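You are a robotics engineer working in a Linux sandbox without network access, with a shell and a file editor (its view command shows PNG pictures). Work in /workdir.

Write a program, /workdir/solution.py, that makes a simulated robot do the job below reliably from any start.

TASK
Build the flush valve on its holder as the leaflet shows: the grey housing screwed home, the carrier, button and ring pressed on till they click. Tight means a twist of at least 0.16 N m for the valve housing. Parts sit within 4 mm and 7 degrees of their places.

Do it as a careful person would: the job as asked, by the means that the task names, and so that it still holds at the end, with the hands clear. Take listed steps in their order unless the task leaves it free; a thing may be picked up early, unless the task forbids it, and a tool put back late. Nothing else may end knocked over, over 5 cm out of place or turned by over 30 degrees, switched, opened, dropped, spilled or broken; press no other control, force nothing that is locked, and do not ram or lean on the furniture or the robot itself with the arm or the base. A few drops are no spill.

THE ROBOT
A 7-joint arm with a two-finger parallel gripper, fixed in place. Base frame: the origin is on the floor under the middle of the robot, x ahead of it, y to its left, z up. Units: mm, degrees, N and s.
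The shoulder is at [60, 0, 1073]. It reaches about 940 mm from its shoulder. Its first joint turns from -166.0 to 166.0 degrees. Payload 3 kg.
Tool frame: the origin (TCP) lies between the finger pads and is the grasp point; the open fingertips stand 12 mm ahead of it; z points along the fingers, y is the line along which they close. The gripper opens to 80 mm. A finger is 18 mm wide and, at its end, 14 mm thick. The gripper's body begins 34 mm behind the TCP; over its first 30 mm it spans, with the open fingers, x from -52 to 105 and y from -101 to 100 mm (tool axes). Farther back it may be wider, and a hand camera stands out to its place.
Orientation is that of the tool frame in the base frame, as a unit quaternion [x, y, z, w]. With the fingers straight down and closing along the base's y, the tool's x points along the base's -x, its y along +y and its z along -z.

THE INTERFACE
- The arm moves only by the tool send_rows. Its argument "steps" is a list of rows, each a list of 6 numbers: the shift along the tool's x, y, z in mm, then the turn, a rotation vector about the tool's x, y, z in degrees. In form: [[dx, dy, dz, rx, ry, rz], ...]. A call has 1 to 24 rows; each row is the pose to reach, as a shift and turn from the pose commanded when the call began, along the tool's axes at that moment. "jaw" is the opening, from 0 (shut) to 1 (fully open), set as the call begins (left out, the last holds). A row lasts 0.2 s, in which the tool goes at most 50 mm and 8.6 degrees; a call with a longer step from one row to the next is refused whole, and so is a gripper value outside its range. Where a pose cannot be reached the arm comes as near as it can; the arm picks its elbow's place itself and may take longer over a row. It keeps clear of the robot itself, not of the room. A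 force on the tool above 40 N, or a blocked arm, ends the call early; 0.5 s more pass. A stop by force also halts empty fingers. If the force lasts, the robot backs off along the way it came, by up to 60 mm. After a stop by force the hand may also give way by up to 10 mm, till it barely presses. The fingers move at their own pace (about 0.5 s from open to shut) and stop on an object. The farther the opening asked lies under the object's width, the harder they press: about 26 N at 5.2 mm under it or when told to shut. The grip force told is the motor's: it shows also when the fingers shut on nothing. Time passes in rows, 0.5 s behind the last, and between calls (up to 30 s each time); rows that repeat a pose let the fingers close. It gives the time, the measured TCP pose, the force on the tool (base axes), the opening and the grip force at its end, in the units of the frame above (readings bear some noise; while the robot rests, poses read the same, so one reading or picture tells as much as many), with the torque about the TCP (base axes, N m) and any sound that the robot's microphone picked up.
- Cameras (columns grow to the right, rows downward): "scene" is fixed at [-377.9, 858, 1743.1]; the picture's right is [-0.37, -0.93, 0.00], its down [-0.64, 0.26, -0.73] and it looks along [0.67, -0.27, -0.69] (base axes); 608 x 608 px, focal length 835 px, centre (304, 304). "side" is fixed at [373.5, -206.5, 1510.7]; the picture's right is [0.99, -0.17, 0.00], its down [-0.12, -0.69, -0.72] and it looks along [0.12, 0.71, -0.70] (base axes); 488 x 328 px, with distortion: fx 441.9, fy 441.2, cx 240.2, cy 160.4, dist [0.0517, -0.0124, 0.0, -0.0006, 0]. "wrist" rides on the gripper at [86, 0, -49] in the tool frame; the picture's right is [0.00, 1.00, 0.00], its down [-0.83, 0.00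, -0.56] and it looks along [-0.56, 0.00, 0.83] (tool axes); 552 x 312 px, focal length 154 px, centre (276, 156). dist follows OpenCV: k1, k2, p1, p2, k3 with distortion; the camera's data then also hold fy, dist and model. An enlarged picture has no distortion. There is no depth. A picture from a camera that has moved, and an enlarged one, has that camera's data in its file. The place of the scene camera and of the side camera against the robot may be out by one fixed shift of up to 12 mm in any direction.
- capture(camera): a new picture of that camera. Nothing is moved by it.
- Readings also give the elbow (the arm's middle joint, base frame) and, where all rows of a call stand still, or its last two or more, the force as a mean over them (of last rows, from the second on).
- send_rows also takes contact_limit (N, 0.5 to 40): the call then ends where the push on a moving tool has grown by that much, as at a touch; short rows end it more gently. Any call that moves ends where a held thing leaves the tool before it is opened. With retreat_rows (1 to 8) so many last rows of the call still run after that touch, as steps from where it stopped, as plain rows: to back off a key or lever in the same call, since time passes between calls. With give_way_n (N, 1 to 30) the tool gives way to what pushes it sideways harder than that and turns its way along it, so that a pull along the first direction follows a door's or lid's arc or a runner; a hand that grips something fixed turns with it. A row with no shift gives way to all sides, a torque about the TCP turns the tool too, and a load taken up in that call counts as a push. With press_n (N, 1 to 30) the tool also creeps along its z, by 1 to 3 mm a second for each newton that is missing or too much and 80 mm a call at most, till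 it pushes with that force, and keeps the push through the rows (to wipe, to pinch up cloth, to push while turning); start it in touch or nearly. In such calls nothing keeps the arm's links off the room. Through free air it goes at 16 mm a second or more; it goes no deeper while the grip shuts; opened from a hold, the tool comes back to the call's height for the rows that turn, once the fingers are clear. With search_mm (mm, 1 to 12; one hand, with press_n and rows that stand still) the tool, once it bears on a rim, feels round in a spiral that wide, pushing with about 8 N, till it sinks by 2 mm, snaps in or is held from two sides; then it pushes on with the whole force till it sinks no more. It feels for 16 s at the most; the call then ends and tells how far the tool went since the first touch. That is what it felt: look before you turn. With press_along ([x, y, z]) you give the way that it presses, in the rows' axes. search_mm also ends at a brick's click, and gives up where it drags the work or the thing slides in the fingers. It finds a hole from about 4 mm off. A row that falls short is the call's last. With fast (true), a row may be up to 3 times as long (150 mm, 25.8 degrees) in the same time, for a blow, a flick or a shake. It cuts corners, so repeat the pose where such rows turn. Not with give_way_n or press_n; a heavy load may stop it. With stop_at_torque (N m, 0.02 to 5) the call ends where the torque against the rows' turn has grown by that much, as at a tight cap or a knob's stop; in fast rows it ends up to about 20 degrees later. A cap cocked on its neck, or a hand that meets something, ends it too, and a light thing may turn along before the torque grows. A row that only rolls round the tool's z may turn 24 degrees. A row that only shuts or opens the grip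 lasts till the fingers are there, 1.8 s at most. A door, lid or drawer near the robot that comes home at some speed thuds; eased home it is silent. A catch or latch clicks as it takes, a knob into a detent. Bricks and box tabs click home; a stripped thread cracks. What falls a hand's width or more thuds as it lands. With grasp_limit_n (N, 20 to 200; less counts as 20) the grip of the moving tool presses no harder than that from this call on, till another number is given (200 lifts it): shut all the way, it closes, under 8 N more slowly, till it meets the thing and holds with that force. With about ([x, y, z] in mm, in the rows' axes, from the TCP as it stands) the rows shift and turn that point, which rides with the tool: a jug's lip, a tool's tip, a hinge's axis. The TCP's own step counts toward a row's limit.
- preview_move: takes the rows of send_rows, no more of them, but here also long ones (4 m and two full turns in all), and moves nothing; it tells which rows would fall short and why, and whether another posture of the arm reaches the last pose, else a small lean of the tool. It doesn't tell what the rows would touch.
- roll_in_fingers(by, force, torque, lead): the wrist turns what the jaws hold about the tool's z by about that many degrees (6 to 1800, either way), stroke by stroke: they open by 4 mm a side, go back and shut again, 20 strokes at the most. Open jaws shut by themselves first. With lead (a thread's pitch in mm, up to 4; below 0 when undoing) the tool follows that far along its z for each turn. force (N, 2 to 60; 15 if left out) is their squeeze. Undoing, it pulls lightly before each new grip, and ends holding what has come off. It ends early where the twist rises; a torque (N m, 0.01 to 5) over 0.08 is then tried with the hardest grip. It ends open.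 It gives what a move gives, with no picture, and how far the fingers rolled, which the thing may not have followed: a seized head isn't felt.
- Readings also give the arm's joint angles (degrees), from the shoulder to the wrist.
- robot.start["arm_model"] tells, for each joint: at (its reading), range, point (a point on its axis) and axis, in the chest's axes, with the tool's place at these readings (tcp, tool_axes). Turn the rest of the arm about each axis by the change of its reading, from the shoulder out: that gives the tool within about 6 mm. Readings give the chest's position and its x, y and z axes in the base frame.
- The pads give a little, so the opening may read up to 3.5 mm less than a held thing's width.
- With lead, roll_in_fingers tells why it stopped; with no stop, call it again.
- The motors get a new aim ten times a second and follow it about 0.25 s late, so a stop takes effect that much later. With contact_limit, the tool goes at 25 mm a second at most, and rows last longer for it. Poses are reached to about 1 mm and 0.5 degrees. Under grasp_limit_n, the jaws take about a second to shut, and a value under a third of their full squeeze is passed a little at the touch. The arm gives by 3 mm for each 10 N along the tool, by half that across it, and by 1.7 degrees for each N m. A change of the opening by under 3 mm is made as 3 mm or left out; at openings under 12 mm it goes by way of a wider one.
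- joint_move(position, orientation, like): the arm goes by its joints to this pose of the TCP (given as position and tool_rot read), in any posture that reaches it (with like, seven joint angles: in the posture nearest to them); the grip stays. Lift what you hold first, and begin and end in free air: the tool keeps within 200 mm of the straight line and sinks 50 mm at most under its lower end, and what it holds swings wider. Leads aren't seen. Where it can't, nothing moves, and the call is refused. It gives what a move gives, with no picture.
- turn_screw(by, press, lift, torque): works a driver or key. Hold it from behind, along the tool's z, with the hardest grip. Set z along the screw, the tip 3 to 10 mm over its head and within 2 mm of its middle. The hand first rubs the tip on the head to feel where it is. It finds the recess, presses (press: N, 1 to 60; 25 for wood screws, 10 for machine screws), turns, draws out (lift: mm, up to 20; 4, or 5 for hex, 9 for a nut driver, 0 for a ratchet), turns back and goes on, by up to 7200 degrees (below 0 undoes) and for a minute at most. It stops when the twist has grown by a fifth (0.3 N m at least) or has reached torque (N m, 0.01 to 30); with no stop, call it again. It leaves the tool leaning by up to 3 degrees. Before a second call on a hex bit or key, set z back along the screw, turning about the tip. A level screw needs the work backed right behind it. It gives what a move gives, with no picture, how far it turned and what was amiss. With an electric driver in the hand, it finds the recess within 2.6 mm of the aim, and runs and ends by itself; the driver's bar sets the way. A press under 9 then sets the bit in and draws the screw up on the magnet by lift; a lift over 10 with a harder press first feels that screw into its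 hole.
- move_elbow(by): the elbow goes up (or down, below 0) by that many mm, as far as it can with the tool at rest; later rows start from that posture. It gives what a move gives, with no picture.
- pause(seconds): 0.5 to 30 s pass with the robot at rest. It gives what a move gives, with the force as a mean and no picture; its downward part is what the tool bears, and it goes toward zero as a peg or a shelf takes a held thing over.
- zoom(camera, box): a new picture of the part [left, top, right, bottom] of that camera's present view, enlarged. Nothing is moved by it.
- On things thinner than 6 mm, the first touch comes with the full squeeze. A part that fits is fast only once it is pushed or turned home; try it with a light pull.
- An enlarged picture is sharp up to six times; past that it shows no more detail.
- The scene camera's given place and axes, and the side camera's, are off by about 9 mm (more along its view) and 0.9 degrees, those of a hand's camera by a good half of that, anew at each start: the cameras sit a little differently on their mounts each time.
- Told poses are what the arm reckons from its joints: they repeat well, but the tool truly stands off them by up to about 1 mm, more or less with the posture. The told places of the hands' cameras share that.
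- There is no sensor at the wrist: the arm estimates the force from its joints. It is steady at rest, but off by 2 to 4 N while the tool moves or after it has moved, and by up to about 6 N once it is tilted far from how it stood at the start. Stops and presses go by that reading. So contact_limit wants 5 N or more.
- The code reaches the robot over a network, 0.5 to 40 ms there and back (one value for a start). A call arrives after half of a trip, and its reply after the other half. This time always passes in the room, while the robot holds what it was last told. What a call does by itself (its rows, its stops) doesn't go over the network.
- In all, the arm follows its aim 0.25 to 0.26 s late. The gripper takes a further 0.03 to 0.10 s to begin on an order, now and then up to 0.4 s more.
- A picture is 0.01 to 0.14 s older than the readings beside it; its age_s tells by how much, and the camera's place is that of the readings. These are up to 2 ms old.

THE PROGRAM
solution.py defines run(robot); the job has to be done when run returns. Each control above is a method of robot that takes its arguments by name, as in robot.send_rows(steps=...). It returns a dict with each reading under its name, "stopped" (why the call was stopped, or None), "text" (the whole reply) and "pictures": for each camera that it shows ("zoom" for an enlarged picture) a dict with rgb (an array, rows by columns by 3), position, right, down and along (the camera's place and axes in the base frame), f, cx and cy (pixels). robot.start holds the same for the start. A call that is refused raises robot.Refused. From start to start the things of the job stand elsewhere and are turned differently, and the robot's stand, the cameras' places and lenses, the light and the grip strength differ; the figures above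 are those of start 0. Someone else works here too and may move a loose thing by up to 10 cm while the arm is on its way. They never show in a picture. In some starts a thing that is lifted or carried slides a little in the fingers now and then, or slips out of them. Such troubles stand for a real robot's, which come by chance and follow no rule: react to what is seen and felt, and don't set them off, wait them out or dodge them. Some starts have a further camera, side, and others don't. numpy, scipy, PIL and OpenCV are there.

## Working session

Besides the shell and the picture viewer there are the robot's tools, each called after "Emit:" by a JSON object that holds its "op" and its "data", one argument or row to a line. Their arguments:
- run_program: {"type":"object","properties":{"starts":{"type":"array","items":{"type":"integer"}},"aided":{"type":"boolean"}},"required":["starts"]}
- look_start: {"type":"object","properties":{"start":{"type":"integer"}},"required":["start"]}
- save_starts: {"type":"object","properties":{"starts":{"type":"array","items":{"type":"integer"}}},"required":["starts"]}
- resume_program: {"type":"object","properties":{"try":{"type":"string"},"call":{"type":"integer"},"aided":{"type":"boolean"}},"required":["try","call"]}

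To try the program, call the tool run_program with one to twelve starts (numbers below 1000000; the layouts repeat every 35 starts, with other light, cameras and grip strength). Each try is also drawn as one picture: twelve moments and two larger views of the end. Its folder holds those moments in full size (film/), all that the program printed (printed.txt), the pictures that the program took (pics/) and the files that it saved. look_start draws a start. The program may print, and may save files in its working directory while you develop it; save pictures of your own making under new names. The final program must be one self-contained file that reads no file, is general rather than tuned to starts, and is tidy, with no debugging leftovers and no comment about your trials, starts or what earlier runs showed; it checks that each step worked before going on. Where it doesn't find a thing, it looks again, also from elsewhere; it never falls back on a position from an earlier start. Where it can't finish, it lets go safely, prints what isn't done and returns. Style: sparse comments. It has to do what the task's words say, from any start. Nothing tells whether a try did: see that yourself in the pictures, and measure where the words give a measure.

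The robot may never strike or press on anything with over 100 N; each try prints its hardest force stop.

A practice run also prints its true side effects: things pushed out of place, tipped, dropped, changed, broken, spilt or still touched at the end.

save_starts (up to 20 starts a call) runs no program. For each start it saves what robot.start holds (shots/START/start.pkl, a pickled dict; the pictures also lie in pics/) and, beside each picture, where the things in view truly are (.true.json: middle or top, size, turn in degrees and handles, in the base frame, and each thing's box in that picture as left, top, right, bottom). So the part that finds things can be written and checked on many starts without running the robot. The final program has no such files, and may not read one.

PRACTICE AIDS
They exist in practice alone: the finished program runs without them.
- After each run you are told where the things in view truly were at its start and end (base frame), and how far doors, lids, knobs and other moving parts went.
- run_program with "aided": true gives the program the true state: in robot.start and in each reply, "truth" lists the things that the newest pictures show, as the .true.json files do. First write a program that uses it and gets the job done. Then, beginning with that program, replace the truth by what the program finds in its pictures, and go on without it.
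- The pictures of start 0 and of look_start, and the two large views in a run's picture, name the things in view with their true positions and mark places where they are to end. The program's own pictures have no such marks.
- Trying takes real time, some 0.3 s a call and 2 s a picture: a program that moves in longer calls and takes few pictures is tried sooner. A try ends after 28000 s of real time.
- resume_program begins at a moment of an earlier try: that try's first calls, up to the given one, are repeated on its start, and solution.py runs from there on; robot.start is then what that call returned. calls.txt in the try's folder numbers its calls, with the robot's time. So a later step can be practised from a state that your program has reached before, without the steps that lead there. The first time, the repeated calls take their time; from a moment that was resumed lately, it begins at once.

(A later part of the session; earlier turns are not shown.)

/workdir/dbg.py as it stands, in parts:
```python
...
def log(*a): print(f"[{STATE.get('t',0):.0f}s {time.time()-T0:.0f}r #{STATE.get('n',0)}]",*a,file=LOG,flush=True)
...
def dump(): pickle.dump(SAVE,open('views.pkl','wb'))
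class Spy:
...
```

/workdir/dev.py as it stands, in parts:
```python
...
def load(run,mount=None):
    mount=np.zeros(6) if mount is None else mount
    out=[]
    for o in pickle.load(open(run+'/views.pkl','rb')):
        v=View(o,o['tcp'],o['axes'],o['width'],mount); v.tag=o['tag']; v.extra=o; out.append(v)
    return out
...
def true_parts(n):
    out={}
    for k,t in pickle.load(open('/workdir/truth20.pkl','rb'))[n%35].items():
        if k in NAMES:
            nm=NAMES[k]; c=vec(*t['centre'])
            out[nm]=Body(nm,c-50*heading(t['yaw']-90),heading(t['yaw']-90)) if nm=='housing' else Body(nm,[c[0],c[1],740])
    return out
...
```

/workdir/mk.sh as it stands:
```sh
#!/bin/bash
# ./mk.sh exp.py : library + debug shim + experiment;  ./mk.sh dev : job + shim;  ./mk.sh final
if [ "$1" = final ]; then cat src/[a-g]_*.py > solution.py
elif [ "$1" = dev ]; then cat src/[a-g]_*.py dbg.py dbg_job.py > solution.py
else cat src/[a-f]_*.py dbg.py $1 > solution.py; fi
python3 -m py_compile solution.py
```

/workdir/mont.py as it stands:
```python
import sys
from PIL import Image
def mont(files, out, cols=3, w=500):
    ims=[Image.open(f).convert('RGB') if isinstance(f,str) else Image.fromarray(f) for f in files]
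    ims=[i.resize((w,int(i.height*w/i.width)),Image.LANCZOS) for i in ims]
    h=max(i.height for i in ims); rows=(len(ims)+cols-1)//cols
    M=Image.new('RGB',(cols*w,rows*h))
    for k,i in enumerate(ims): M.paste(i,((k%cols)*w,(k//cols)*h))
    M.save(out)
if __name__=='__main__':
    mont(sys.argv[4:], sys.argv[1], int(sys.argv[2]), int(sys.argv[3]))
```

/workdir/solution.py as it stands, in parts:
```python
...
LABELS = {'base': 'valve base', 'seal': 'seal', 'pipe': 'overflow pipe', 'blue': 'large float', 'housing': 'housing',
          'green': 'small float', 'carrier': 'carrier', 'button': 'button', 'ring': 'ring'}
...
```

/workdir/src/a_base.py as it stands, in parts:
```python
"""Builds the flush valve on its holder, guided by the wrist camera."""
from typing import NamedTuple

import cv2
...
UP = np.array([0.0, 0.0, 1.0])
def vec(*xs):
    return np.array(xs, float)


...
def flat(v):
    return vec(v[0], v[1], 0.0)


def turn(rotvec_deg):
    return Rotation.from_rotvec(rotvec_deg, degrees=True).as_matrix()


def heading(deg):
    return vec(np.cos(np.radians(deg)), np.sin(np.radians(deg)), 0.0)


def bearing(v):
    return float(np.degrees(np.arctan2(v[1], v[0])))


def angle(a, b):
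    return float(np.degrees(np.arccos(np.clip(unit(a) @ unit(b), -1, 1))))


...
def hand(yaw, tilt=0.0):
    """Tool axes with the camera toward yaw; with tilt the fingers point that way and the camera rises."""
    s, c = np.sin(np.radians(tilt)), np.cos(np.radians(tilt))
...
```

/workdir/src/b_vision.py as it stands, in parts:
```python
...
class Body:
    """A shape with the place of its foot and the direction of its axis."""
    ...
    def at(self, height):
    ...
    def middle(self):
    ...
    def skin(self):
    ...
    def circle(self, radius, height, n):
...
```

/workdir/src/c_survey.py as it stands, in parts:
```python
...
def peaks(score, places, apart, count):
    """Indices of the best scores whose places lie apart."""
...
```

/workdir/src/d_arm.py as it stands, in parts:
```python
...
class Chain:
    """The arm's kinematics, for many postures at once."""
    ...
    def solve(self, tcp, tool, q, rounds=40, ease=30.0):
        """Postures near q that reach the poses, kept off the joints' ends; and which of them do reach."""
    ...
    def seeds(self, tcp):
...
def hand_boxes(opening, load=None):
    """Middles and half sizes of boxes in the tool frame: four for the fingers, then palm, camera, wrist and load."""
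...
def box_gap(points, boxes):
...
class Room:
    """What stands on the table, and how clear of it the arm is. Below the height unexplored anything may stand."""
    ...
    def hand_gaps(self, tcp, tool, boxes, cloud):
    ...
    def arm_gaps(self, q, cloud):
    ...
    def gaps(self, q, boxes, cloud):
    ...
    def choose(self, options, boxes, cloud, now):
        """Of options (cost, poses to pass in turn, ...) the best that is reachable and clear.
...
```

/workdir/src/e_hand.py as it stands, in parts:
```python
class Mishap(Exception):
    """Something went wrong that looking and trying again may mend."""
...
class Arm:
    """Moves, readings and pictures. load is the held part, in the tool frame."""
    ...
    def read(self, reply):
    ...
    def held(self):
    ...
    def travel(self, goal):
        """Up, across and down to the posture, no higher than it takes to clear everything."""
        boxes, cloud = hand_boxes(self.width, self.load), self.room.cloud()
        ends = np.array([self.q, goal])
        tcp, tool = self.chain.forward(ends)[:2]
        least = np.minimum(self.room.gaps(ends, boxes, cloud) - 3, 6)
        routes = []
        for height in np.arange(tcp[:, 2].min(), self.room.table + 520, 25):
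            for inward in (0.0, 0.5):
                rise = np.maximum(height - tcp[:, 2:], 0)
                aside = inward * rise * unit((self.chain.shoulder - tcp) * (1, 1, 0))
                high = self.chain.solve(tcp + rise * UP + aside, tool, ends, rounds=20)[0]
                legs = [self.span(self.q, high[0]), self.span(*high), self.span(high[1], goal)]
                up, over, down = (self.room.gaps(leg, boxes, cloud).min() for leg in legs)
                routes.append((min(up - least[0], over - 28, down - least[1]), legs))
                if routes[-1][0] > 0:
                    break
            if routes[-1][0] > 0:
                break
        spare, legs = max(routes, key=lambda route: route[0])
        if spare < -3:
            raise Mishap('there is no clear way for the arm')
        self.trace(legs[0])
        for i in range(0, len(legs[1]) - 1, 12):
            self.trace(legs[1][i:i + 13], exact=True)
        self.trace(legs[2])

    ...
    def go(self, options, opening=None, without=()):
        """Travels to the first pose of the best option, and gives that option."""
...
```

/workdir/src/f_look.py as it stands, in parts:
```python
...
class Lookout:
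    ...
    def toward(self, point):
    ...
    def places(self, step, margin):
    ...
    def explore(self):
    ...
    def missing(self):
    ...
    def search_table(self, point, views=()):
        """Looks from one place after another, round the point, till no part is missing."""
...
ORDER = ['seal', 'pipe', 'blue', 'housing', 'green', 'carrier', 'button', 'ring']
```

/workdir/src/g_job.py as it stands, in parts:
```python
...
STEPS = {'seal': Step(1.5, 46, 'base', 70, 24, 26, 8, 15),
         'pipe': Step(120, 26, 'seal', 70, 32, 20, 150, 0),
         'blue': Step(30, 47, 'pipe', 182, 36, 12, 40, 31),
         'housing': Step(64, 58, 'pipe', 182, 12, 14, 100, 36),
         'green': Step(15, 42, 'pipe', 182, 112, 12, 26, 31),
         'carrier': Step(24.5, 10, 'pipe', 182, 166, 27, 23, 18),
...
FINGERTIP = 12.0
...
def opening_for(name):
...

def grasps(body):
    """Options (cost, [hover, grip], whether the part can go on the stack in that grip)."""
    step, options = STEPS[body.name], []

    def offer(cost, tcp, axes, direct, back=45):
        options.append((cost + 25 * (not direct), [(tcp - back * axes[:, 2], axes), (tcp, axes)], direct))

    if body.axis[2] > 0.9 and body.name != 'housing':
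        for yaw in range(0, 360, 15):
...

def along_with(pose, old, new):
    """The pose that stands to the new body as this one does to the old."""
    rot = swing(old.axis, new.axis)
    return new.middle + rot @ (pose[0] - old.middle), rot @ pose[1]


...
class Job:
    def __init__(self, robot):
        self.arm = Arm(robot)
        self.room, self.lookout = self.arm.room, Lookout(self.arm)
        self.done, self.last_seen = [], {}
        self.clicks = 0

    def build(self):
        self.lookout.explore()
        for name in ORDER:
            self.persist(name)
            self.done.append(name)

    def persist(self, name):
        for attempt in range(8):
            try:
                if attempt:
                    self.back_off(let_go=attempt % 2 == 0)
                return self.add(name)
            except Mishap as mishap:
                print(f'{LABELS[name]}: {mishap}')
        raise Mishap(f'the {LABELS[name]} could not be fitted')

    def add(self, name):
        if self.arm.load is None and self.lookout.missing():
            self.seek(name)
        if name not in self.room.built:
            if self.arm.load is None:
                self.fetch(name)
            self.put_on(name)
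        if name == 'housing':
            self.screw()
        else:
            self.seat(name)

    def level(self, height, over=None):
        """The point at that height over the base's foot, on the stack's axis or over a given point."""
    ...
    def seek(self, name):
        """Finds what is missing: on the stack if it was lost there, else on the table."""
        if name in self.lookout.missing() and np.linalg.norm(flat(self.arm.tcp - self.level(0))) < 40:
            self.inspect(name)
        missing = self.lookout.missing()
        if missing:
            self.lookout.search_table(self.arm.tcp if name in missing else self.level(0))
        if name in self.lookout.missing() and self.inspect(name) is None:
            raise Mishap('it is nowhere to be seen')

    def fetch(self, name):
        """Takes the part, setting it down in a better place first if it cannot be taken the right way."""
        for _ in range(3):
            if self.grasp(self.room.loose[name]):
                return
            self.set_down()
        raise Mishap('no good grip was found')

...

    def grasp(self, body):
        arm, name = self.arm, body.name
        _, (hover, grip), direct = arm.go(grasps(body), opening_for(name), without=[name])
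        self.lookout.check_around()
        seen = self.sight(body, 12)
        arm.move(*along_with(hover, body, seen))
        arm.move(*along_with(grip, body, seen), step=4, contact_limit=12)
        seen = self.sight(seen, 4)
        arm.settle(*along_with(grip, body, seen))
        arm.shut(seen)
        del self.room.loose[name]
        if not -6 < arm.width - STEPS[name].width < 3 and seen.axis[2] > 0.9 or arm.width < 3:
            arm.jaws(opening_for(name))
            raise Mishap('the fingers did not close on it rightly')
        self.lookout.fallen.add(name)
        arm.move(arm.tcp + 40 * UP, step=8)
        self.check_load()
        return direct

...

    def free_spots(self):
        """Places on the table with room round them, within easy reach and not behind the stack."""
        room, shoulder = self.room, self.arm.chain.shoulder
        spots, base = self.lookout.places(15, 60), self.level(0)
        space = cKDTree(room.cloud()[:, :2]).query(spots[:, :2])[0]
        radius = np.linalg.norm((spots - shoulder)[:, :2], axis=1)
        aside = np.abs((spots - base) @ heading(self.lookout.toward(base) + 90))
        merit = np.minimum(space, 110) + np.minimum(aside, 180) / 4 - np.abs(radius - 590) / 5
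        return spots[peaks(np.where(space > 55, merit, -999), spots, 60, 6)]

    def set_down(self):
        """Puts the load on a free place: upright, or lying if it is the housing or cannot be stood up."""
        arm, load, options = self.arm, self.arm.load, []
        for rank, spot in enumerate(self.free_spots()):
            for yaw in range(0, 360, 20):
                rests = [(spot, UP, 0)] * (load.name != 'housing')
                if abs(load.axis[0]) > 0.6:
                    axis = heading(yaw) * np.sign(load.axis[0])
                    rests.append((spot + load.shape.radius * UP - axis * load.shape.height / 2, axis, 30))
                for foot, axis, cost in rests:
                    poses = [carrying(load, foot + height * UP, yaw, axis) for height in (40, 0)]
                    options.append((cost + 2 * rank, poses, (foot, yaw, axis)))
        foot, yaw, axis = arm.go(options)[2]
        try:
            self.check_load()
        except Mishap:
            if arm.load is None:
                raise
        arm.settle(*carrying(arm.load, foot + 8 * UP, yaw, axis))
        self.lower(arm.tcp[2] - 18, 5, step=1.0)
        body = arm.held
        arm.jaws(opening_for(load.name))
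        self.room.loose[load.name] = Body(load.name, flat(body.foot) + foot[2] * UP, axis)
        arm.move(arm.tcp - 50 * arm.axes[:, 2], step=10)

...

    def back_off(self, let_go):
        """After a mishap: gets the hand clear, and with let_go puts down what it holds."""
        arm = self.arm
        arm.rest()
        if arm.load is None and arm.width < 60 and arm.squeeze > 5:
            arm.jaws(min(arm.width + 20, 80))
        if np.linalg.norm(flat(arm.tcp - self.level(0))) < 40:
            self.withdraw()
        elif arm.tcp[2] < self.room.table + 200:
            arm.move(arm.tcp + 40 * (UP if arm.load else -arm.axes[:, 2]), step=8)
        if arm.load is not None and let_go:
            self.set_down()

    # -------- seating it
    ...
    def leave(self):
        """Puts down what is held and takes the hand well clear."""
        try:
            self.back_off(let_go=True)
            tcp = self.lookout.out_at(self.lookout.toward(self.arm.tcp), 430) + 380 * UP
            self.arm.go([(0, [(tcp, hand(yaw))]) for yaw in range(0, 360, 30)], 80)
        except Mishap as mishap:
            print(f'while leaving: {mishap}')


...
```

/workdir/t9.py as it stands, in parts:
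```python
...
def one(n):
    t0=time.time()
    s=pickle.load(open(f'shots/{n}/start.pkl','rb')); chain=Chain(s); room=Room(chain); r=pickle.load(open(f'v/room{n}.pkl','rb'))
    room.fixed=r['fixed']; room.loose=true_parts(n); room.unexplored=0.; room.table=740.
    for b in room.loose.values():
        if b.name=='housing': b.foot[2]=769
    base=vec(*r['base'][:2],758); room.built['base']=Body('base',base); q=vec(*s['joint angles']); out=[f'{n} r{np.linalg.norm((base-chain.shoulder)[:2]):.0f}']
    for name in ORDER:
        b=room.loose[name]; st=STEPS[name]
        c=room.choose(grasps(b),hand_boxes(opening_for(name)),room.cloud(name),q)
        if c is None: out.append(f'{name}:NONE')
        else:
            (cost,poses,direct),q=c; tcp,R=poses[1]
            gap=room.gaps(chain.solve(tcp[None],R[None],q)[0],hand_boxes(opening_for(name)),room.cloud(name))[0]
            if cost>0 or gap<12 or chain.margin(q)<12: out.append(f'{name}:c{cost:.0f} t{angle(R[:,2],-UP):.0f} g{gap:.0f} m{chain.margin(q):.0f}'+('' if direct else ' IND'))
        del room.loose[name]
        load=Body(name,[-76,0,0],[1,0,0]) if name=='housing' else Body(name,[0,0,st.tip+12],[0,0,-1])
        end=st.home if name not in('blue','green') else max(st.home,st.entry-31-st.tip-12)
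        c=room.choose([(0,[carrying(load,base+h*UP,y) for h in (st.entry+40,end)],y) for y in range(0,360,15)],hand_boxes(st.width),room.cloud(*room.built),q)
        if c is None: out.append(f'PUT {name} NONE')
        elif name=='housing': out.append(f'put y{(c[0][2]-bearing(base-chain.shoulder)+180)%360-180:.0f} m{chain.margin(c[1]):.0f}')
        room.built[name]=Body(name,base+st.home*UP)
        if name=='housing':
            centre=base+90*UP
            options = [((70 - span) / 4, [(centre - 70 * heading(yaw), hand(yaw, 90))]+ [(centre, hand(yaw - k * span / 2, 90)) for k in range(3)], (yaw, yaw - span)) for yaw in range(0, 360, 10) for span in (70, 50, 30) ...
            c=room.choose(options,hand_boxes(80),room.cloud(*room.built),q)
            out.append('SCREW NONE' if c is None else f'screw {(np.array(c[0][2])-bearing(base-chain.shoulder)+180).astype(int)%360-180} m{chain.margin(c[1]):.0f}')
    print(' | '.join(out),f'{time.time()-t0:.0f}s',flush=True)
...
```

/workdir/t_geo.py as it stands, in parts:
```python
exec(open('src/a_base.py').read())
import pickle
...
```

View /workdir/v/a.png

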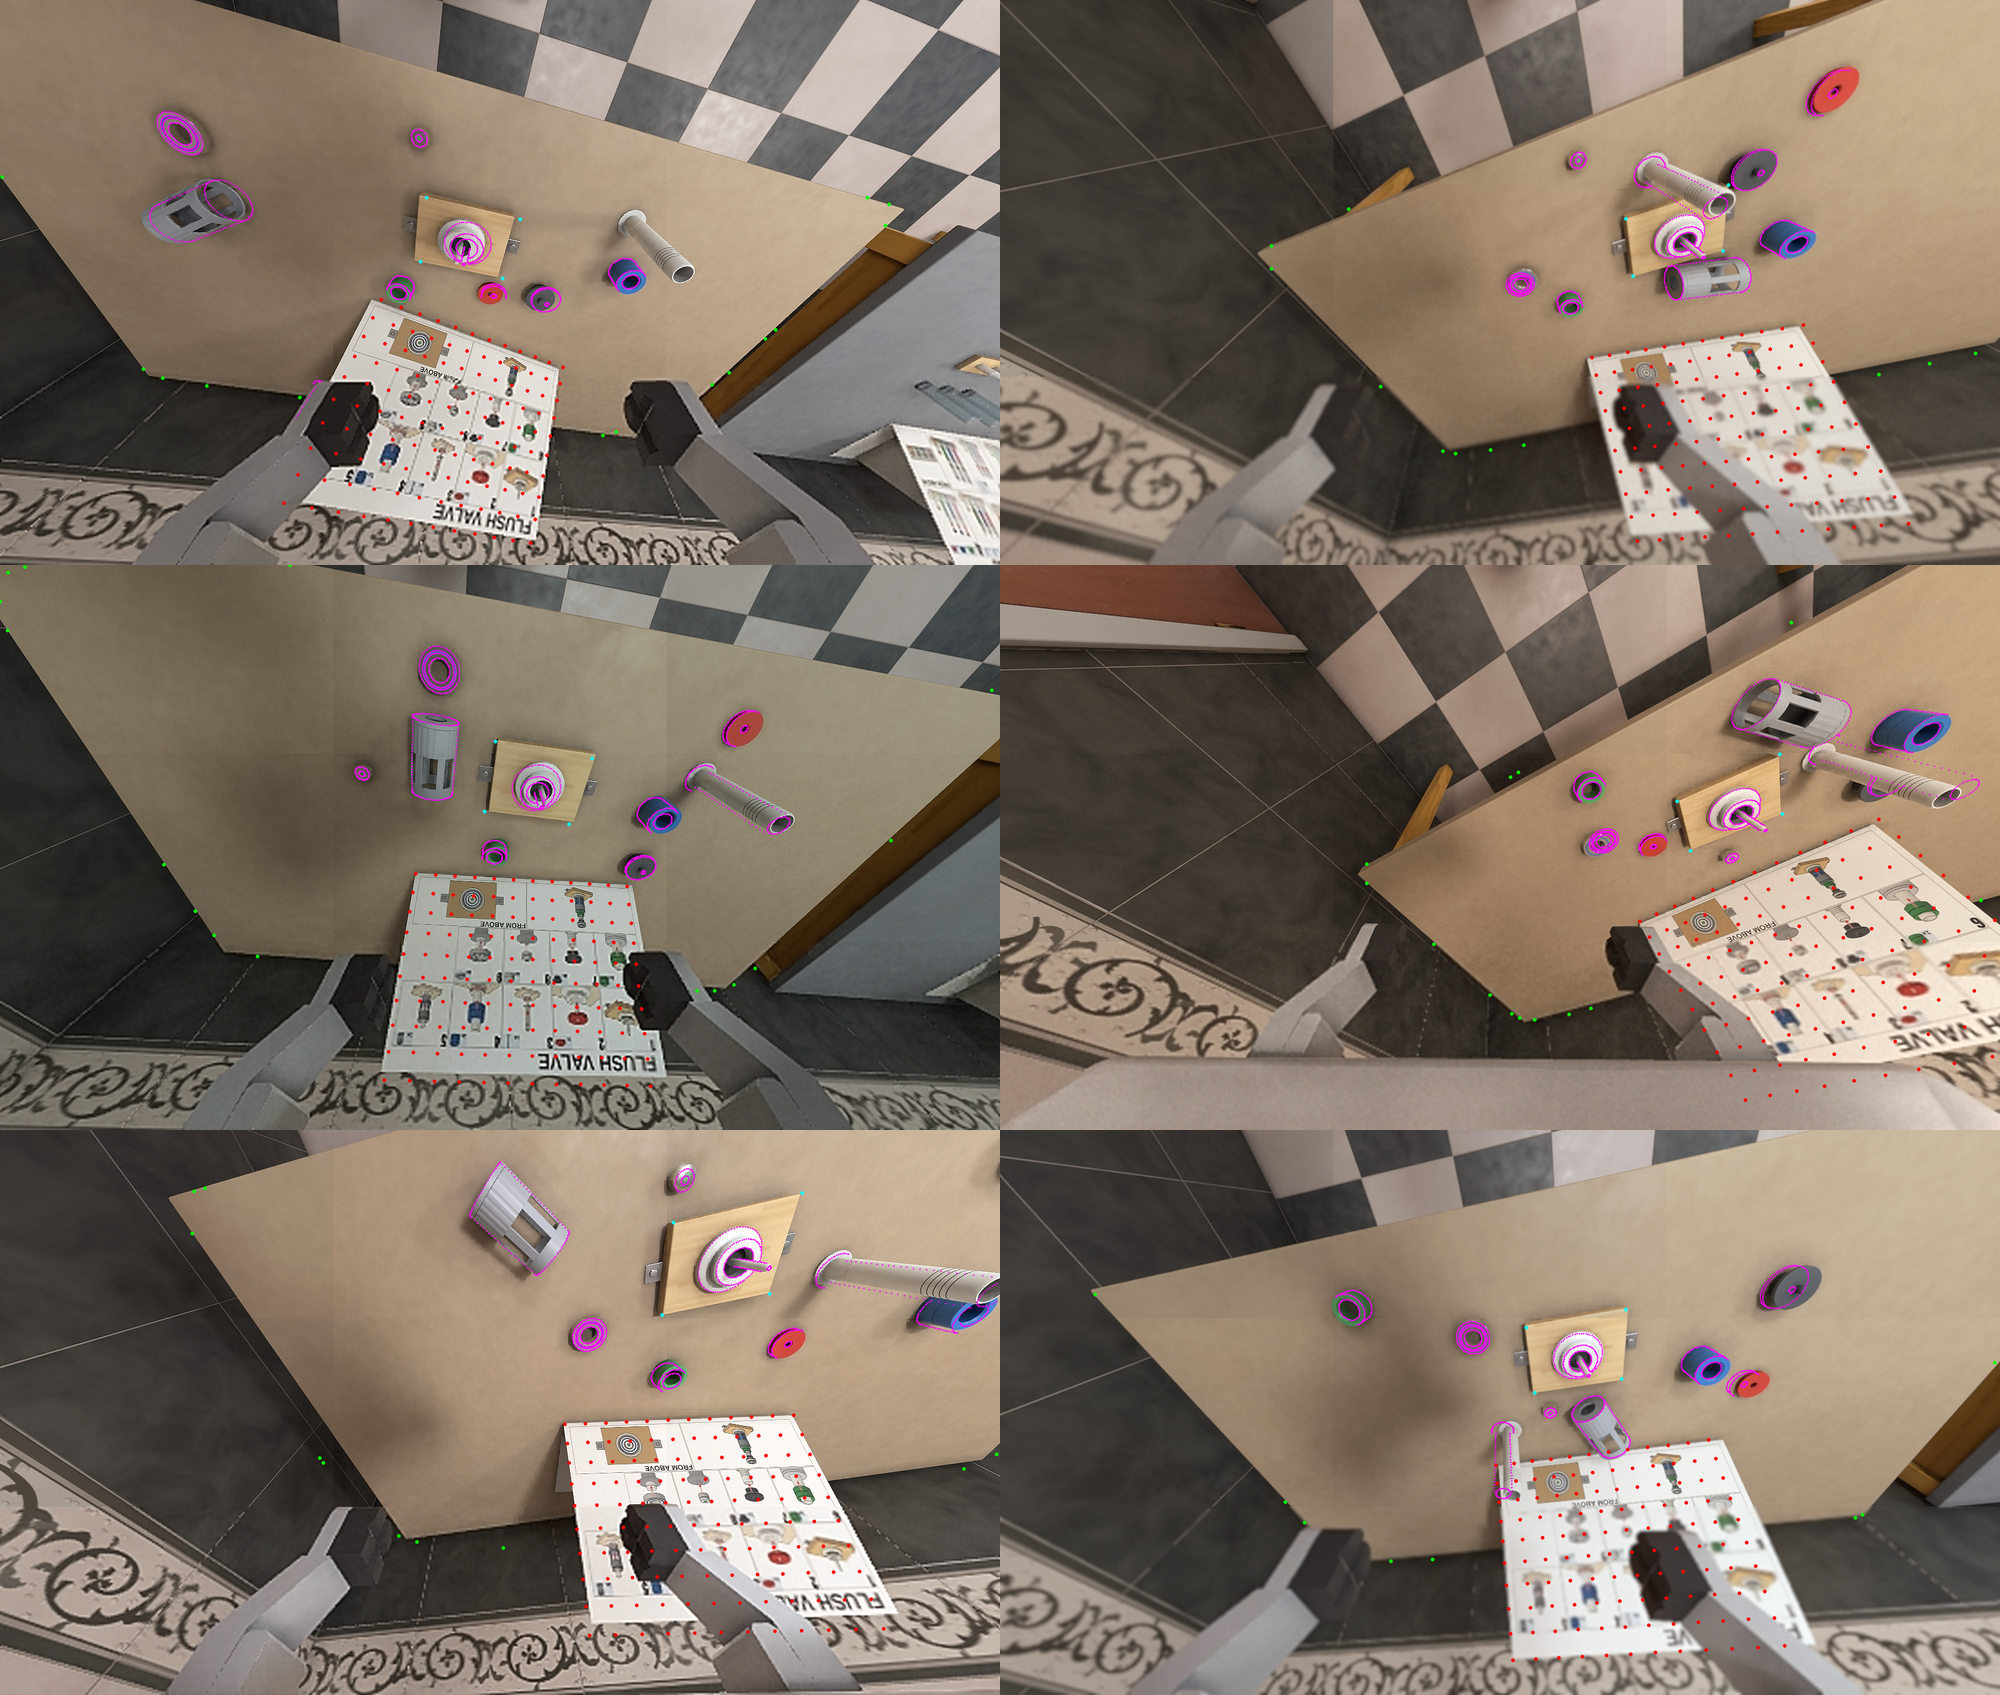

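```bash
cd /workdir && cat > t10.py <<'E'
from dev import *
cases=[(1,'housing'),(3,'button'),(7,'ring'),(12,'green'),(13,'button'),(18,'seal'),(12,'housing'),(5,'housing')]
ims=[]
for (n,name) in cases:
    s=pickle.load(open(f'shots/{n}/start.pkl','rb')); chain=Chain(s); room=Room(chain); r=pickle.load(open(f'v/room{n}.pkl','rb'))
    room.fixed=r['fixed']; room.loose=true_parts(n); room.unexplored=0.; room.table=740.; room.loose['housing'].foot[2]=769
    base=vec(*r['base'][:2],758); room.built['base']=Body('base',base); q=vec(*s['joint angles'])
    b=room.loose[name]; res=[]
    for cloud in (room.cloud(name),np.vstack(room.fixed),np.zeros((1,3))):
        c=room.choose(grasps(b),hand_boxes(opening_for(name)),cloud,q)
        res.append(None if c is None else (round(c[0][0]),round(angle(c[0][1][1][1][:,2],-UP))))
    print(n,name,round(np.linalg.norm((b.middle-chain.shoulder)[:2])),res)
    az=bearing(b.middle-chain.shoulder); im=np.full((360,360,3),255,np.uint8)
    for P,col in ((room.cloud(name),None),(b.skin,(255,0,0))):
        for p in P:
            d=p-b.middle; cv2.circle(im,(int(180-0.7*d@heading(az+90)),int(140-0.7*d@heading(az))),1,col or (0,int(np.clip(p[2]-740,0,255)),150),-1)
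    cv2.putText(im,f'{n} {name}',(5,350),0,0.6,(0,0,0)); ims.append(im)
mont(ims,'v/a.png',4,360)
E
python3 t10.py
```

```text
1 housing 775 [None, (48, 33), (0, 0)]
3 button 842 [(29, 15), (29, 15), (32, 30)]
7 ring 886 [None, None, None]
12 green 785 [(0, 0), (0, 0), (0, 0)]
13 button 755 [(0, 0), (0, 0), (0, 0)]
18 seal 873 [None, (32, 30), (32, 30)]
12 housing 852 [(46, 15), (46, 15), (46, 15)]
5 housing 748 [(2, 0), (0, 0), (0, 0)]
```

View /workdir/v/a.png

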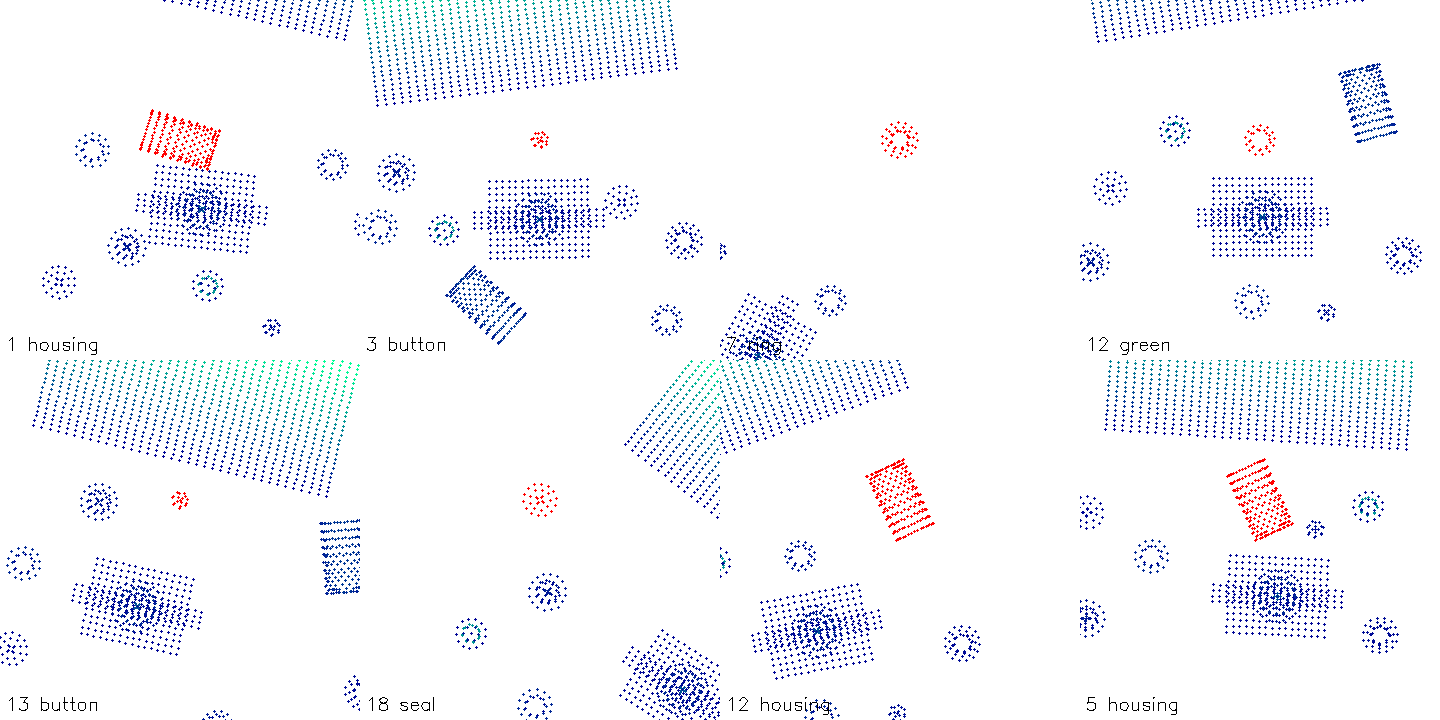

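```bash
cd /workdir && cat > t11.py <<'E'
from dev import *
def setup(n):
    s=pickle.load(open(f'shots/{n}/start.pkl','rb')); chain=Chain(s); room=Room(chain); r=pickle.load(open(f'v/room{n}.pkl','rb'))
    room.fixed=r['fixed']; room.loose=true_parts(n); room.unexplored=0.; room.table=740.; room.loose['housing'].foot[2]=769
    room.built['base']=Body('base',vec(*r['base'][:2],758)); return s,chain,room
if __name__=='__main__':
  s,chain,room=setup(7); b=room.loose['ring']; az=bearing(b.middle-chain.shoulder)
  print(chain.low,chain.high)
  for tilt in (30,37,45,52,60,70):
    for sgn in (1,-1):
      best=None
      for r in np.arange(820,960,3):
        foot=flat(chain.shoulder)+r*heading(az)+740*UP; t=tilt*sgn; R=hand(az+(180 if sgn<0 else 0),t)
        pad=vec(-np.clip(t/5,-9,9),0,12); tcp=foot+UP*(3+(9-abs(pad[0]))*np.sin(np.radians(tilt)))-R@pad
        q=chain.seeds(tcp); q,ok=chain.solve(np.tile(tcp,(len(q),1)),np.tile(R,(len(q),1,1)),q,rounds=80)
        g=room.arm_gaps(q,np.zeros((1,3))); good=ok&(g>0)
        if good.any():
            i=np.argmax(np.where(good,q[:,3],-1)); 
            if q[i,3]>=30: r30=r
            best=(r,q[i].round(),round(g[i]),round(room.hand_gaps(tcp[None],R[None],hand_boxes(74),np.zeros((1,3)))[0]))
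      print(tilt,sgn,r30,best)
E
python3 t11.py
```

```text
[-164.  -99. -164.    6. -164.  -33. -209.] [164.  99. 164. 174. 164. 179. 119.]
30 1 874 (np.int64(877), array([  31.,   89.,    1.,   28.,   -1.,   33., -180.]), 81, 20)
30 -1 874 (np.int64(877), array([31., 90., -0., 27.,  0., 33.,  0.]), 81, -8)
37 1 886 (np.int64(886), array([  31.,   90.,    1.,   30.,   -1.,   23., -180.]), 68, 13)
37 -1 883 (np.int64(886), array([31., 90.,  0., 30., -0., 23.,  0.]), 69, -21)
45 1 889 (np.int64(892), array([  31.,   94.,    0.,   27.,   -1.,   14., -180.]), 40, 4)
45 -1 889 (np.int64(892), array([31., 94.,  0., 27., -0., 14.,  0.]), 40, -36)
52 1 892 (np.int64(892), array([  31.,   94.,    0.,   32.,   -1.,    2., -179.]), 13, -4)
52 -1 892 (np.int64(892), array([31., 93., -0., 32., -0.,  2.,  0.]), 14, -48)
60 1 865 (np.int64(874), array([ 36.,  94.,   8.,  29.,  64.,  -8., 112.]), 30, -13)
60 -1 877 (np.int64(877), array([ 30.,  91.,  15.,  40.,  29., -13., -42.]), 2, -61)
70 1 877 None
70 -1 877 None
```

```bash
cd /workdir && cat > t12.py <<'E'
from t11 import *
s,chain,room=setup(1); b=room.loose['housing']; base=room.built['base'].foot
print(b.foot,b.axis,base,(b.middle-base)@heading(45))
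for n in ('seal','pipe','blue'): del room.loose[n]; room.built[n]=Body(n,base+STEPS[n].home*UP)
palm=[p[4:] for p in hand_boxes(80)]
for label,cloud in (('stack',room.cloud('housing')),('nostack',room.cloud('housing','seal','pipe','blue'))):
  res=[]
  for opening in (80,72):
    for way in (1,-1):
      for tilt in range(-60,61,15):
        for roll in (-14,-7,0,7,14):
          R=turn(b.axis*roll)@hand(bearing(way*b.axis),tilt)
          for h in range(8,96,6):
            for back in (0,4,8):
              tcp=b.at(h)-back*R[:,2]
              if box_gap((b.skin-tcp)@R,palm)>3:
                g=room.hand_gaps(np.array([tcp,tcp-65*R[:,2]]),np.array([R,R]),hand_boxes(opening),cloud).min()
                if g>2:
                  q=chain.seeds(tcp); q,ok=chain.solve(np.tile(tcp,(len(q),1)),np.tile(R,(len(q),1,1)),q)
                  a=np.where(ok,room.arm_gaps(q,cloud),-99).max()
                  if a>3: res.append((round(min(g,a),1),round(g,1),round(a),opening,way,tilt,roll,h,back))
  print(label,len(res),sorted(res)[::-1][:12])
E
python3 t12.py | sed 's/np.float64//g'
```

```text
[520.04 643.45 769.  ] [ 0.56 -0.83  0.  ] [509.95 505.59 758.  ] 95.07509754897725
stack 196 [((13.8), (13.8), 27, 80, -1, 0, 0, 8, 8), ((13.8), (13.8), 27, 72, -1, 0, 0, 8, 8), ((13.8), (13.8), 24, 80, 1, 0, 0, 8, 8), ((13.8), (13.8), 24, 72, 1, 0, 0, 8, 8), ((12.3), (12.3), 25, 80, -1, 0, 0, 8, 4), ((12.3), (12.3), 25, 72, -1, 0, 0, 8, 4), ((12.3), (12.3), 22, 80, 1, 0, 0, 8, 4), ((12.3), (12.3), 22, 72, 1, 0, 0, 8, 4), ((12.0), (12.0), 31, 80, -1, 0, 7, 8, 8), ((12.0), (12.0), 31, 72, -1, 0, 7, 8, 8), ((12.0), (12.0), 29, 80, 1, 0, 7, 8, 8), ((12.0), (12.0), 29, 72, 1, 0, 7, 8, 8)]
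nostack 318 [((13.8), (13.8), 101, 80, 1, 0, 0, 8, 8), ((13.8), (13.8), 101, 80, -1, 0, 0, 8, 8), ((13.8), (13.8), 101, 72, 1, 0, 0, 8, 8), ((13.8), (13.8), 101, 72, -1, 0, 0, 8, 8), ((12.3), (12.3), 99, 80, 1, 0, 0, 8, 4), ((12.3), (12.3), 99, 80, -1, 0, 0, 8, 4), ((12.3), (12.3), 99, 72, 1, 0, 0, 8, 4), ((12.3), (12.3), 99, 72, -1, 0, 0, 8, 4), ((12.0), (12.0), 92, 80, 1, 0, 7, 8, 8), ((12.0), (12.0), 92, 80, 1, 0, -7, 44, 8), ((12.0), (12.0), 92, 80, -1, 0, 7, 8, 8), ((12.0), (12.0), 92, 80, -1, 0, -7, 44, 8)]
```

```bash
cd /workdir && python3 - <<'E'
p='src/g_job.py'; s=open(p).read()
a=s.index('def grasps(body):'); b=s.index('def along_with(')
s=s[:a]+'''def grasps(body, outward):
    """Options (cost, [hover, grip], whether the part can go on the stack in that grip)."""
    step, options = STEPS[body.name], []

    def offer(cost, tcp, axes, direct, back=45):
        options.append((cost + 25 * (not direct), [(tcp - back * axes[:, 2], axes), (tcp, axes)], direct))

    if body.axis[2] > 0.9 and body.name != 'housing':
        for yaw in outward + np.arange(0, 360, 15):
            for tilt in (0, 12, -12, 24, -24, 33, 40):
                pad = vec(-np.clip(tilt / 5, -9, 9), 0, FINGERTIP)
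                height = step.tip + (9 - abs(pad[0])) * np.sin(np.radians(abs(tilt)))
                tcp = body.at(height) - hand(yaw, tilt) @ pad
                offer(abs(tilt) / 4, tcp, hand(yaw, tilt), tilt == 0)
                if tilt == 40:
                    offer(20, tcp - step.width / 10 * heading(yaw), hand(yaw, tilt), False)
    elif body.axis[2] > 0.9:
        for yaw in range(0, 360, 15):
            offer(0, body.at(step.tip + FINGERTIP), hand(yaw, 90), True, 70)
    else:
        palm = [part[4:] for part in hand_boxes(80)]
        shares = {0.76: 0, 0.66: 2, 0.87: 3, 0.09: 6, 0.5: 9, 0.3: 9} if body.shape.height > 60 else {0.5: 0}
        for way, tilt, roll, share, back in product((1, -1), range(-45, 46, 15), range(-14, 15, 7), shares, (0, 5)):
            axes = turn(body.axis * roll) @ hand(bearing(way * body.axis), tilt)
            tcp = body.at(share * body.shape.height) - back * axes[:, 2]
            if box_gap((body.skin - tcp) @ axes, palm) > 3:
                direct = body.name == 'housing' and way == 1 and share > 0.6 and tilt == 0
                offer(shares[share] + abs(tilt) / 4 + abs(roll) / 3 + back / 2 + 5 * (way < 0), tcp, axes, direct, 65)
    return options


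'''+s[b:]
s=s.replace('''        self.lookout.explore()
        for name in ORDER:
            self.persist(name)
            self.done.append(name)

    def persist(self, name):
        for attempt in range(8):
            try:
                if attempt:
                    self.back_off(let_go=attempt % 2 == 0)
                return self.add(name)
            except Mishap as mishap:
                print(f'{LABELS[name]}: {mishap}')
        raise Mishap(f'the {LABELS[name]} could not be fitted')

    def add(self, name):
        if self.arm.load is None and self.lookout.missing():
            self.seek(name)
        if name not in self.room.built:
''','''        self.lookout.explore()
        for name in ORDER[2:]:
            self.persist(self.bring_out, name)
        for name in ORDER:
            self.persist(self.add, name)
            self.done.append(name)

    def persist(self, action, name):
        """Does something with a part; after a mishap gets clear, finds what is missing and tries again."""
        for attempt in range(9):
            try:
                if attempt:
                    self.back_off()
                load = self.arm.load
                if load is not None and (load.name != name or action != self.add or attempt % 2 == 0):
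                    self.set_down()
                if self.arm.load is None and self.lookout.missing():
                    self.seek(name)
                return action(name)
            except Mishap as mishap:
                print(f'{LABELS[name]}: {mishap}')
        raise Mishap(f'the {LABELS[name]} could not be fitted')

    def add(self, name):
        if name not in self.room.built:
''')
s=s.replace('''    def fetch(self, name):
        """Takes the part, setting it down in a better place first if it cannot be taken the right way."""
        for _ in range(3):
            if self.grasp(self.room.loose[name]):
                return
''','''    def grasps(self, name):
        body = self.room.loose[name]
        return grasps(body, self.lookout.toward(body.middle))

    def best_grasp(self, name, cloud):
        return self.room.choose(self.grasps(name), hand_boxes(opening_for(name)), cloud, self.arm.q)

    def bring_out(self, name):
        """While the holder is bare, moves the part if the stack would later be in the way of taking it."""
        earlier = ORDER[:ORDER.index(name)]
        stack = np.vstack([Body(other, self.level(STEPS[other].home)).skin for other in earlier])
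        swollen = [stack + 12 * way for way in (UP, *map(heading, (0, 90, 180, 270)))]
        later = self.best_grasp(name, np.vstack([self.room.cloud(*ORDER), *swollen]))
        if later is None or not later[0][2] and self.best_grasp(name, self.room.cloud(name)):
            self.clear_way(name)
            self.grasp(name)
            self.set_down()

    def clear_way(self, name):
        """Moves the loose parts that leave no way to take this one."""
        room = self.room
        while self.best_grasp(name, room.cloud(name)) is None:
            free = self.best_grasp(name, room.cloud(*room.loose))
            if free is None or len(self.cleared) > 12:
                raise Mishap('it is out of reach')
            tcp, axes = map(np.array, zip(*free[0][1]))
            q, boxes = room.chain.solve(tcp, axes, free[1])[0], hand_boxes(opening_for(name))
            other = min(set(room.loose) - {name}, key=lambda n: room.gaps(q, boxes, room.loose[n].skin).min())
            self.cleared.append(other)
            self.grasp(other)
            self.set_down()

    def fetch(self, name):
        """Takes the part, setting it down in a better place first if it cannot be taken the right way."""
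        for _ in range(3):
            self.clear_way(name)
            if self.grasp(name):
                return
''')
s=s.replace('''    def grasp(self, body):
        arm, name = self.arm, body.name
        _, (hover, grip), direct = arm.go(grasps(body), opening_for(name), without=[name])
''','''    def grasp(self, name):
        """Takes the part off the table; tells whether it can go on the stack in that grip."""
        arm, body = self.arm, self.room.loose[name]
        _, (hover, grip), direct = arm.go(self.grasps(name), opening_for(name), without=[name])
''')
s=s.replace('''        self.done, self.last_seen = [], {}
''','''        self.done, self.cleared = [], []
''')
a=s.index('    def free_spots(self):'); b=s.index('    def set_down(self):')
s=s[:a]+'''    def free_spots(self):
        """Places on the table within easy reach, clear of things, of the ways to them and of the stack's far side."""
        room, base = self.room, self.level(0)
        way = np.arange(0, 260, 20)[:, None]
        lanes = [base + way * heading(self.lookout.toward(base))]
        lanes += [body.middle - way * heading(self.lookout.toward(body.middle)) for body in room.loose.values()]
        spots = self.lookout.places(15, 60)
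        space, lane, stack = (cKDTree(points[:, :2]).query(spots[:, :2])[0]
                              for points in (room.cloud(), np.vstack(lanes), lanes[0]))
        radius = np.linalg.norm((spots - room.chain.shoulder)[:, :2], axis=1)
        merit = np.minimum(space, 120) + np.minimum(lane, 110) / 2 + np.minimum(stack, 190) / 2 - np.abs(radius - 580) / 5
        return spots[peaks(np.where(space > 55, merit, -999), spots, 60, 6)]

'''+s[b:]
s=s.replace('''    def back_off(self, let_go):
        """After a mishap: gets the hand clear, and with let_go puts down what it holds."""''','''    def back_off(self):
        """Gets the hand clear of what it was working on."""''')
s=s.replace('''        if arm.load is not None and let_go:
            self.set_down()
''','')
s=s.replace('''            self.back_off(let_go=True)
''','''            self.back_off()
            if self.arm.load is not None:
                self.set_down()
''')
s=s.replace('''        missing = self.lookout.missing()
        if missing:
            self.lookout.search_table(self.arm.tcp if name in missing else self.level(0))
''','''        self.lookout.search_table(self.arm.tcp)
''')
open(p,'w').write(s)
p='src/a_base.py'; s=open(p).read()
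s=s.replace('from typing import NamedTuple\n','from itertools import product\nfrom typing import NamedTuple\n')
open(p,'w').write(s)
p='src/e_hand.py'; s=open(p).read()
s=s.replace('''        routes = []
        for height in np.arange(tcp[:, 2].min(), self.room.table + 520, 25):
''','''        routes = []
        tallest = max([self.room.table, *[body.skin[:, 2].max() for body in self.room.loose.values()]])
        for height in np.arange(max(tcp[:, 2].min(), tallest + 25), self.room.table + 520, 25):
''')
open(p,'w').write(s)
E
cat > dbg_job.py <<'E'


NAMES={'valve seal':'seal','overflow pipe':'pipe','large float':'blue','small float':'green','valve housing':'housing','button carrier':'carrier','half flush button':'button','full flush ring':'ring'}
import builtins
def print(*a,**k):
    if 'file' in k: return builtins.print(*a,**k)
    log('PRINT',*a); builtins.print(*a)
def wrap(cls,name,show):
    f=getattr(cls,name)
    def g(self,*a,**k):
        r=f(self,*a,**k); log(name,*show(self,r,*a,**k)); return r
    setattr(cls,name,g)
_fit=fit
def fit(*a,**k):
    r=_fit(*a,**k); STATE['share']=round(r[1],2); return r
_slide=slide
def slide(*a,**k):
    r=_slide(*a,**k); STATE['share']=round(r[1],2); return r
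wrap(Lookout,'explore',lambda s,r:('mount',s.arm.mount,'base',s.room.built['base'].foot,{n:b.middle[:2].round().tolist() for n,b in s.room.loose.items()}))
wrap(Lookout,'search_table',lambda s,r,*a:(s.missing(),{n:(b.middle.round().tolist(),b.axis.round(1).tolist()) for n,b in s.room.loose.items() if n in s.fallen or n=='housing'}))
wrap(Job,'sight',lambda s,r,b,reach:(b.name,r.middle,'moved',r.middle-b.middle,STATE['share']))
wrap(Job,'grasp',lambda s,r,n:(n,'direct',r,'w',s.arm.width,'ff',s.arm.squeeze,'tilt %.0f'%angle(s.arm.axes[:,2],-UP),s.arm.q))
wrap(Job,'check_load',lambda s,r:(s.arm.load.name,s.arm.load.foot,s.arm.load.axis*57.3,STATE['share'],'w',s.arm.width))
wrap(Job,'aim',lambda s,r,n:(n,r-s.level(0),STATE['share']))
wrap(Job,'inspect',lambda s,r,n,*a:(n,r,STATE['share'],s.room.built[n].foot-s.level(0) if r is not None else ''))
wrap(Job,'press',lambda s,r,*a:(a,round(r,2),s.arm.sounds))
wrap(Job,'housing_height',lambda s,r:(round(r,2),STATE['share']))
wrap(Job,'set_down',lambda s,r:(s.arm.tcp,))
_lower=Job.lower; _nudge=Arm.nudge; TRACE=[]
def nudge(self,shift):
    r=_nudge(self,shift); TRACE.append('%.1f:%.0f'%(self.held.foot[2] if self.load else self.tcp[2]-12,self.force[2])); return r
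Arm.nudge=nudge
def lower(self,*a,**k):
    TRACE.clear(); p=self.arm.tcp
    try: return _lower(self,*a,**k)
    finally: log('lower',' '.join(TRACE),'drift',(self.arm.tcp-p)[:2],'F',self.arm.force)
Job.lower=lower
_run=run
def run(robot):
    try: _run(Spy(robot))
    except Exception: log(traceback.format_exc()); builtins.print(traceback.format_exc()[-600:])
    dump()
E
./mk.sh dev && sed -i 's/c=room.choose(grasps(b),/c=room.choose(grasps(b,bearing(b.middle-chain.shoulder)),/' t9.py && OMP_NUM_THREADS=1 OPENBLAS_NUM_THREADS=1 python3 t9.py 1 7 5 12 18 3| sort -n
```

```text
1 r677 | housing:c33 t7 g11 m38 IND | put y57 m61 | screw [-29 -99] m33 6s
3 r729 | housing:c9 t14 g20 m28 | put y-44 m49 | screw [-34 -84] m39 | carrier:c28 t12 g44 m30 IND | button:NONE 7s
5 r611 | housing:c31 t0 g21 m36 IND | put y105 m58 | screw [99 29] m31 | button:c31 t24 g5 m38 IND 6s
7 r611 | housing:c4 t0 g18 m29 | put y-110 m53 | screw [99 29] m30 | button:c31 t24 g17 m30 IND | ring:c35 t40 g9 m30 IND 9s
12 r675 | pipe:c28 t12 g101 m46 IND | housing:c42 t17 g28 m39 IND | put y61 m65 | screw [-25 -95] m30 | green:NONE 9s
18 r635 | seal:c35 t40 g8 m21 IND | put y61 m57 | screw [96 26] m29 8s
```

Emit:
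{"op": "run_program", "data": {
  "starts": [0],
  "aided": true
}}

```text
start 0: the program ran to its end; ended at 1004 s after 840 calls; force stops 1, the hardest at 40 N; side effects: none; picture: runs/019_start0/film.png
truly, at the start (base frame, mm): valve seal middle [462.0, 628.0, 744.0], turned 140.0 degrees; overflow pipe middle [202.0, 628.0, 815.0], turned 20.0 degrees; large float middle [241.0, 707.0, 760.0], turned -53.0 degrees; small float middle [589.0, 532.0, 753.0], turned 47.0 degrees; valve housing middle [729.0, 275.0, 769.0], turned 79.0 degrees; button carrier middle [386.0, 673.0, 757.0], turned -96.0 degrees; half flush button middle [402.0, 366.0, 749.0], turned -144.0 degrees; full flush ring middle [657.0, 205.0, 746.0], turned 154.0 degrees
truly, at the end (base frame, mm): valve seal middle [439.0, 509.0, 786.0], turned 99.0 degrees; overflow pipe middle [439.0, 509.0, 865.0], turned 9.0 degrees; large float middle [438.0, 509.0, 814.0], turned -72.0 degrees; small float middle [439.0, 509.0, 883.0], turned -11.0 degrees; valve housing middle [438.0, 509.0, 820.0], turned 78.0 degrees; button carrier middle [439.0, 509.0, 941.0], turned -146.0 degrees; half flush button middle [439.0, 509.0, 956.0], turned -145.0 degrees; full flush ring middle [439.0, 509.0, 954.0], turned -93.0 degrees
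housing: the housing slipped out of the fingers
ring: the ring slipped out of the fingers
The flush valve is built.
```

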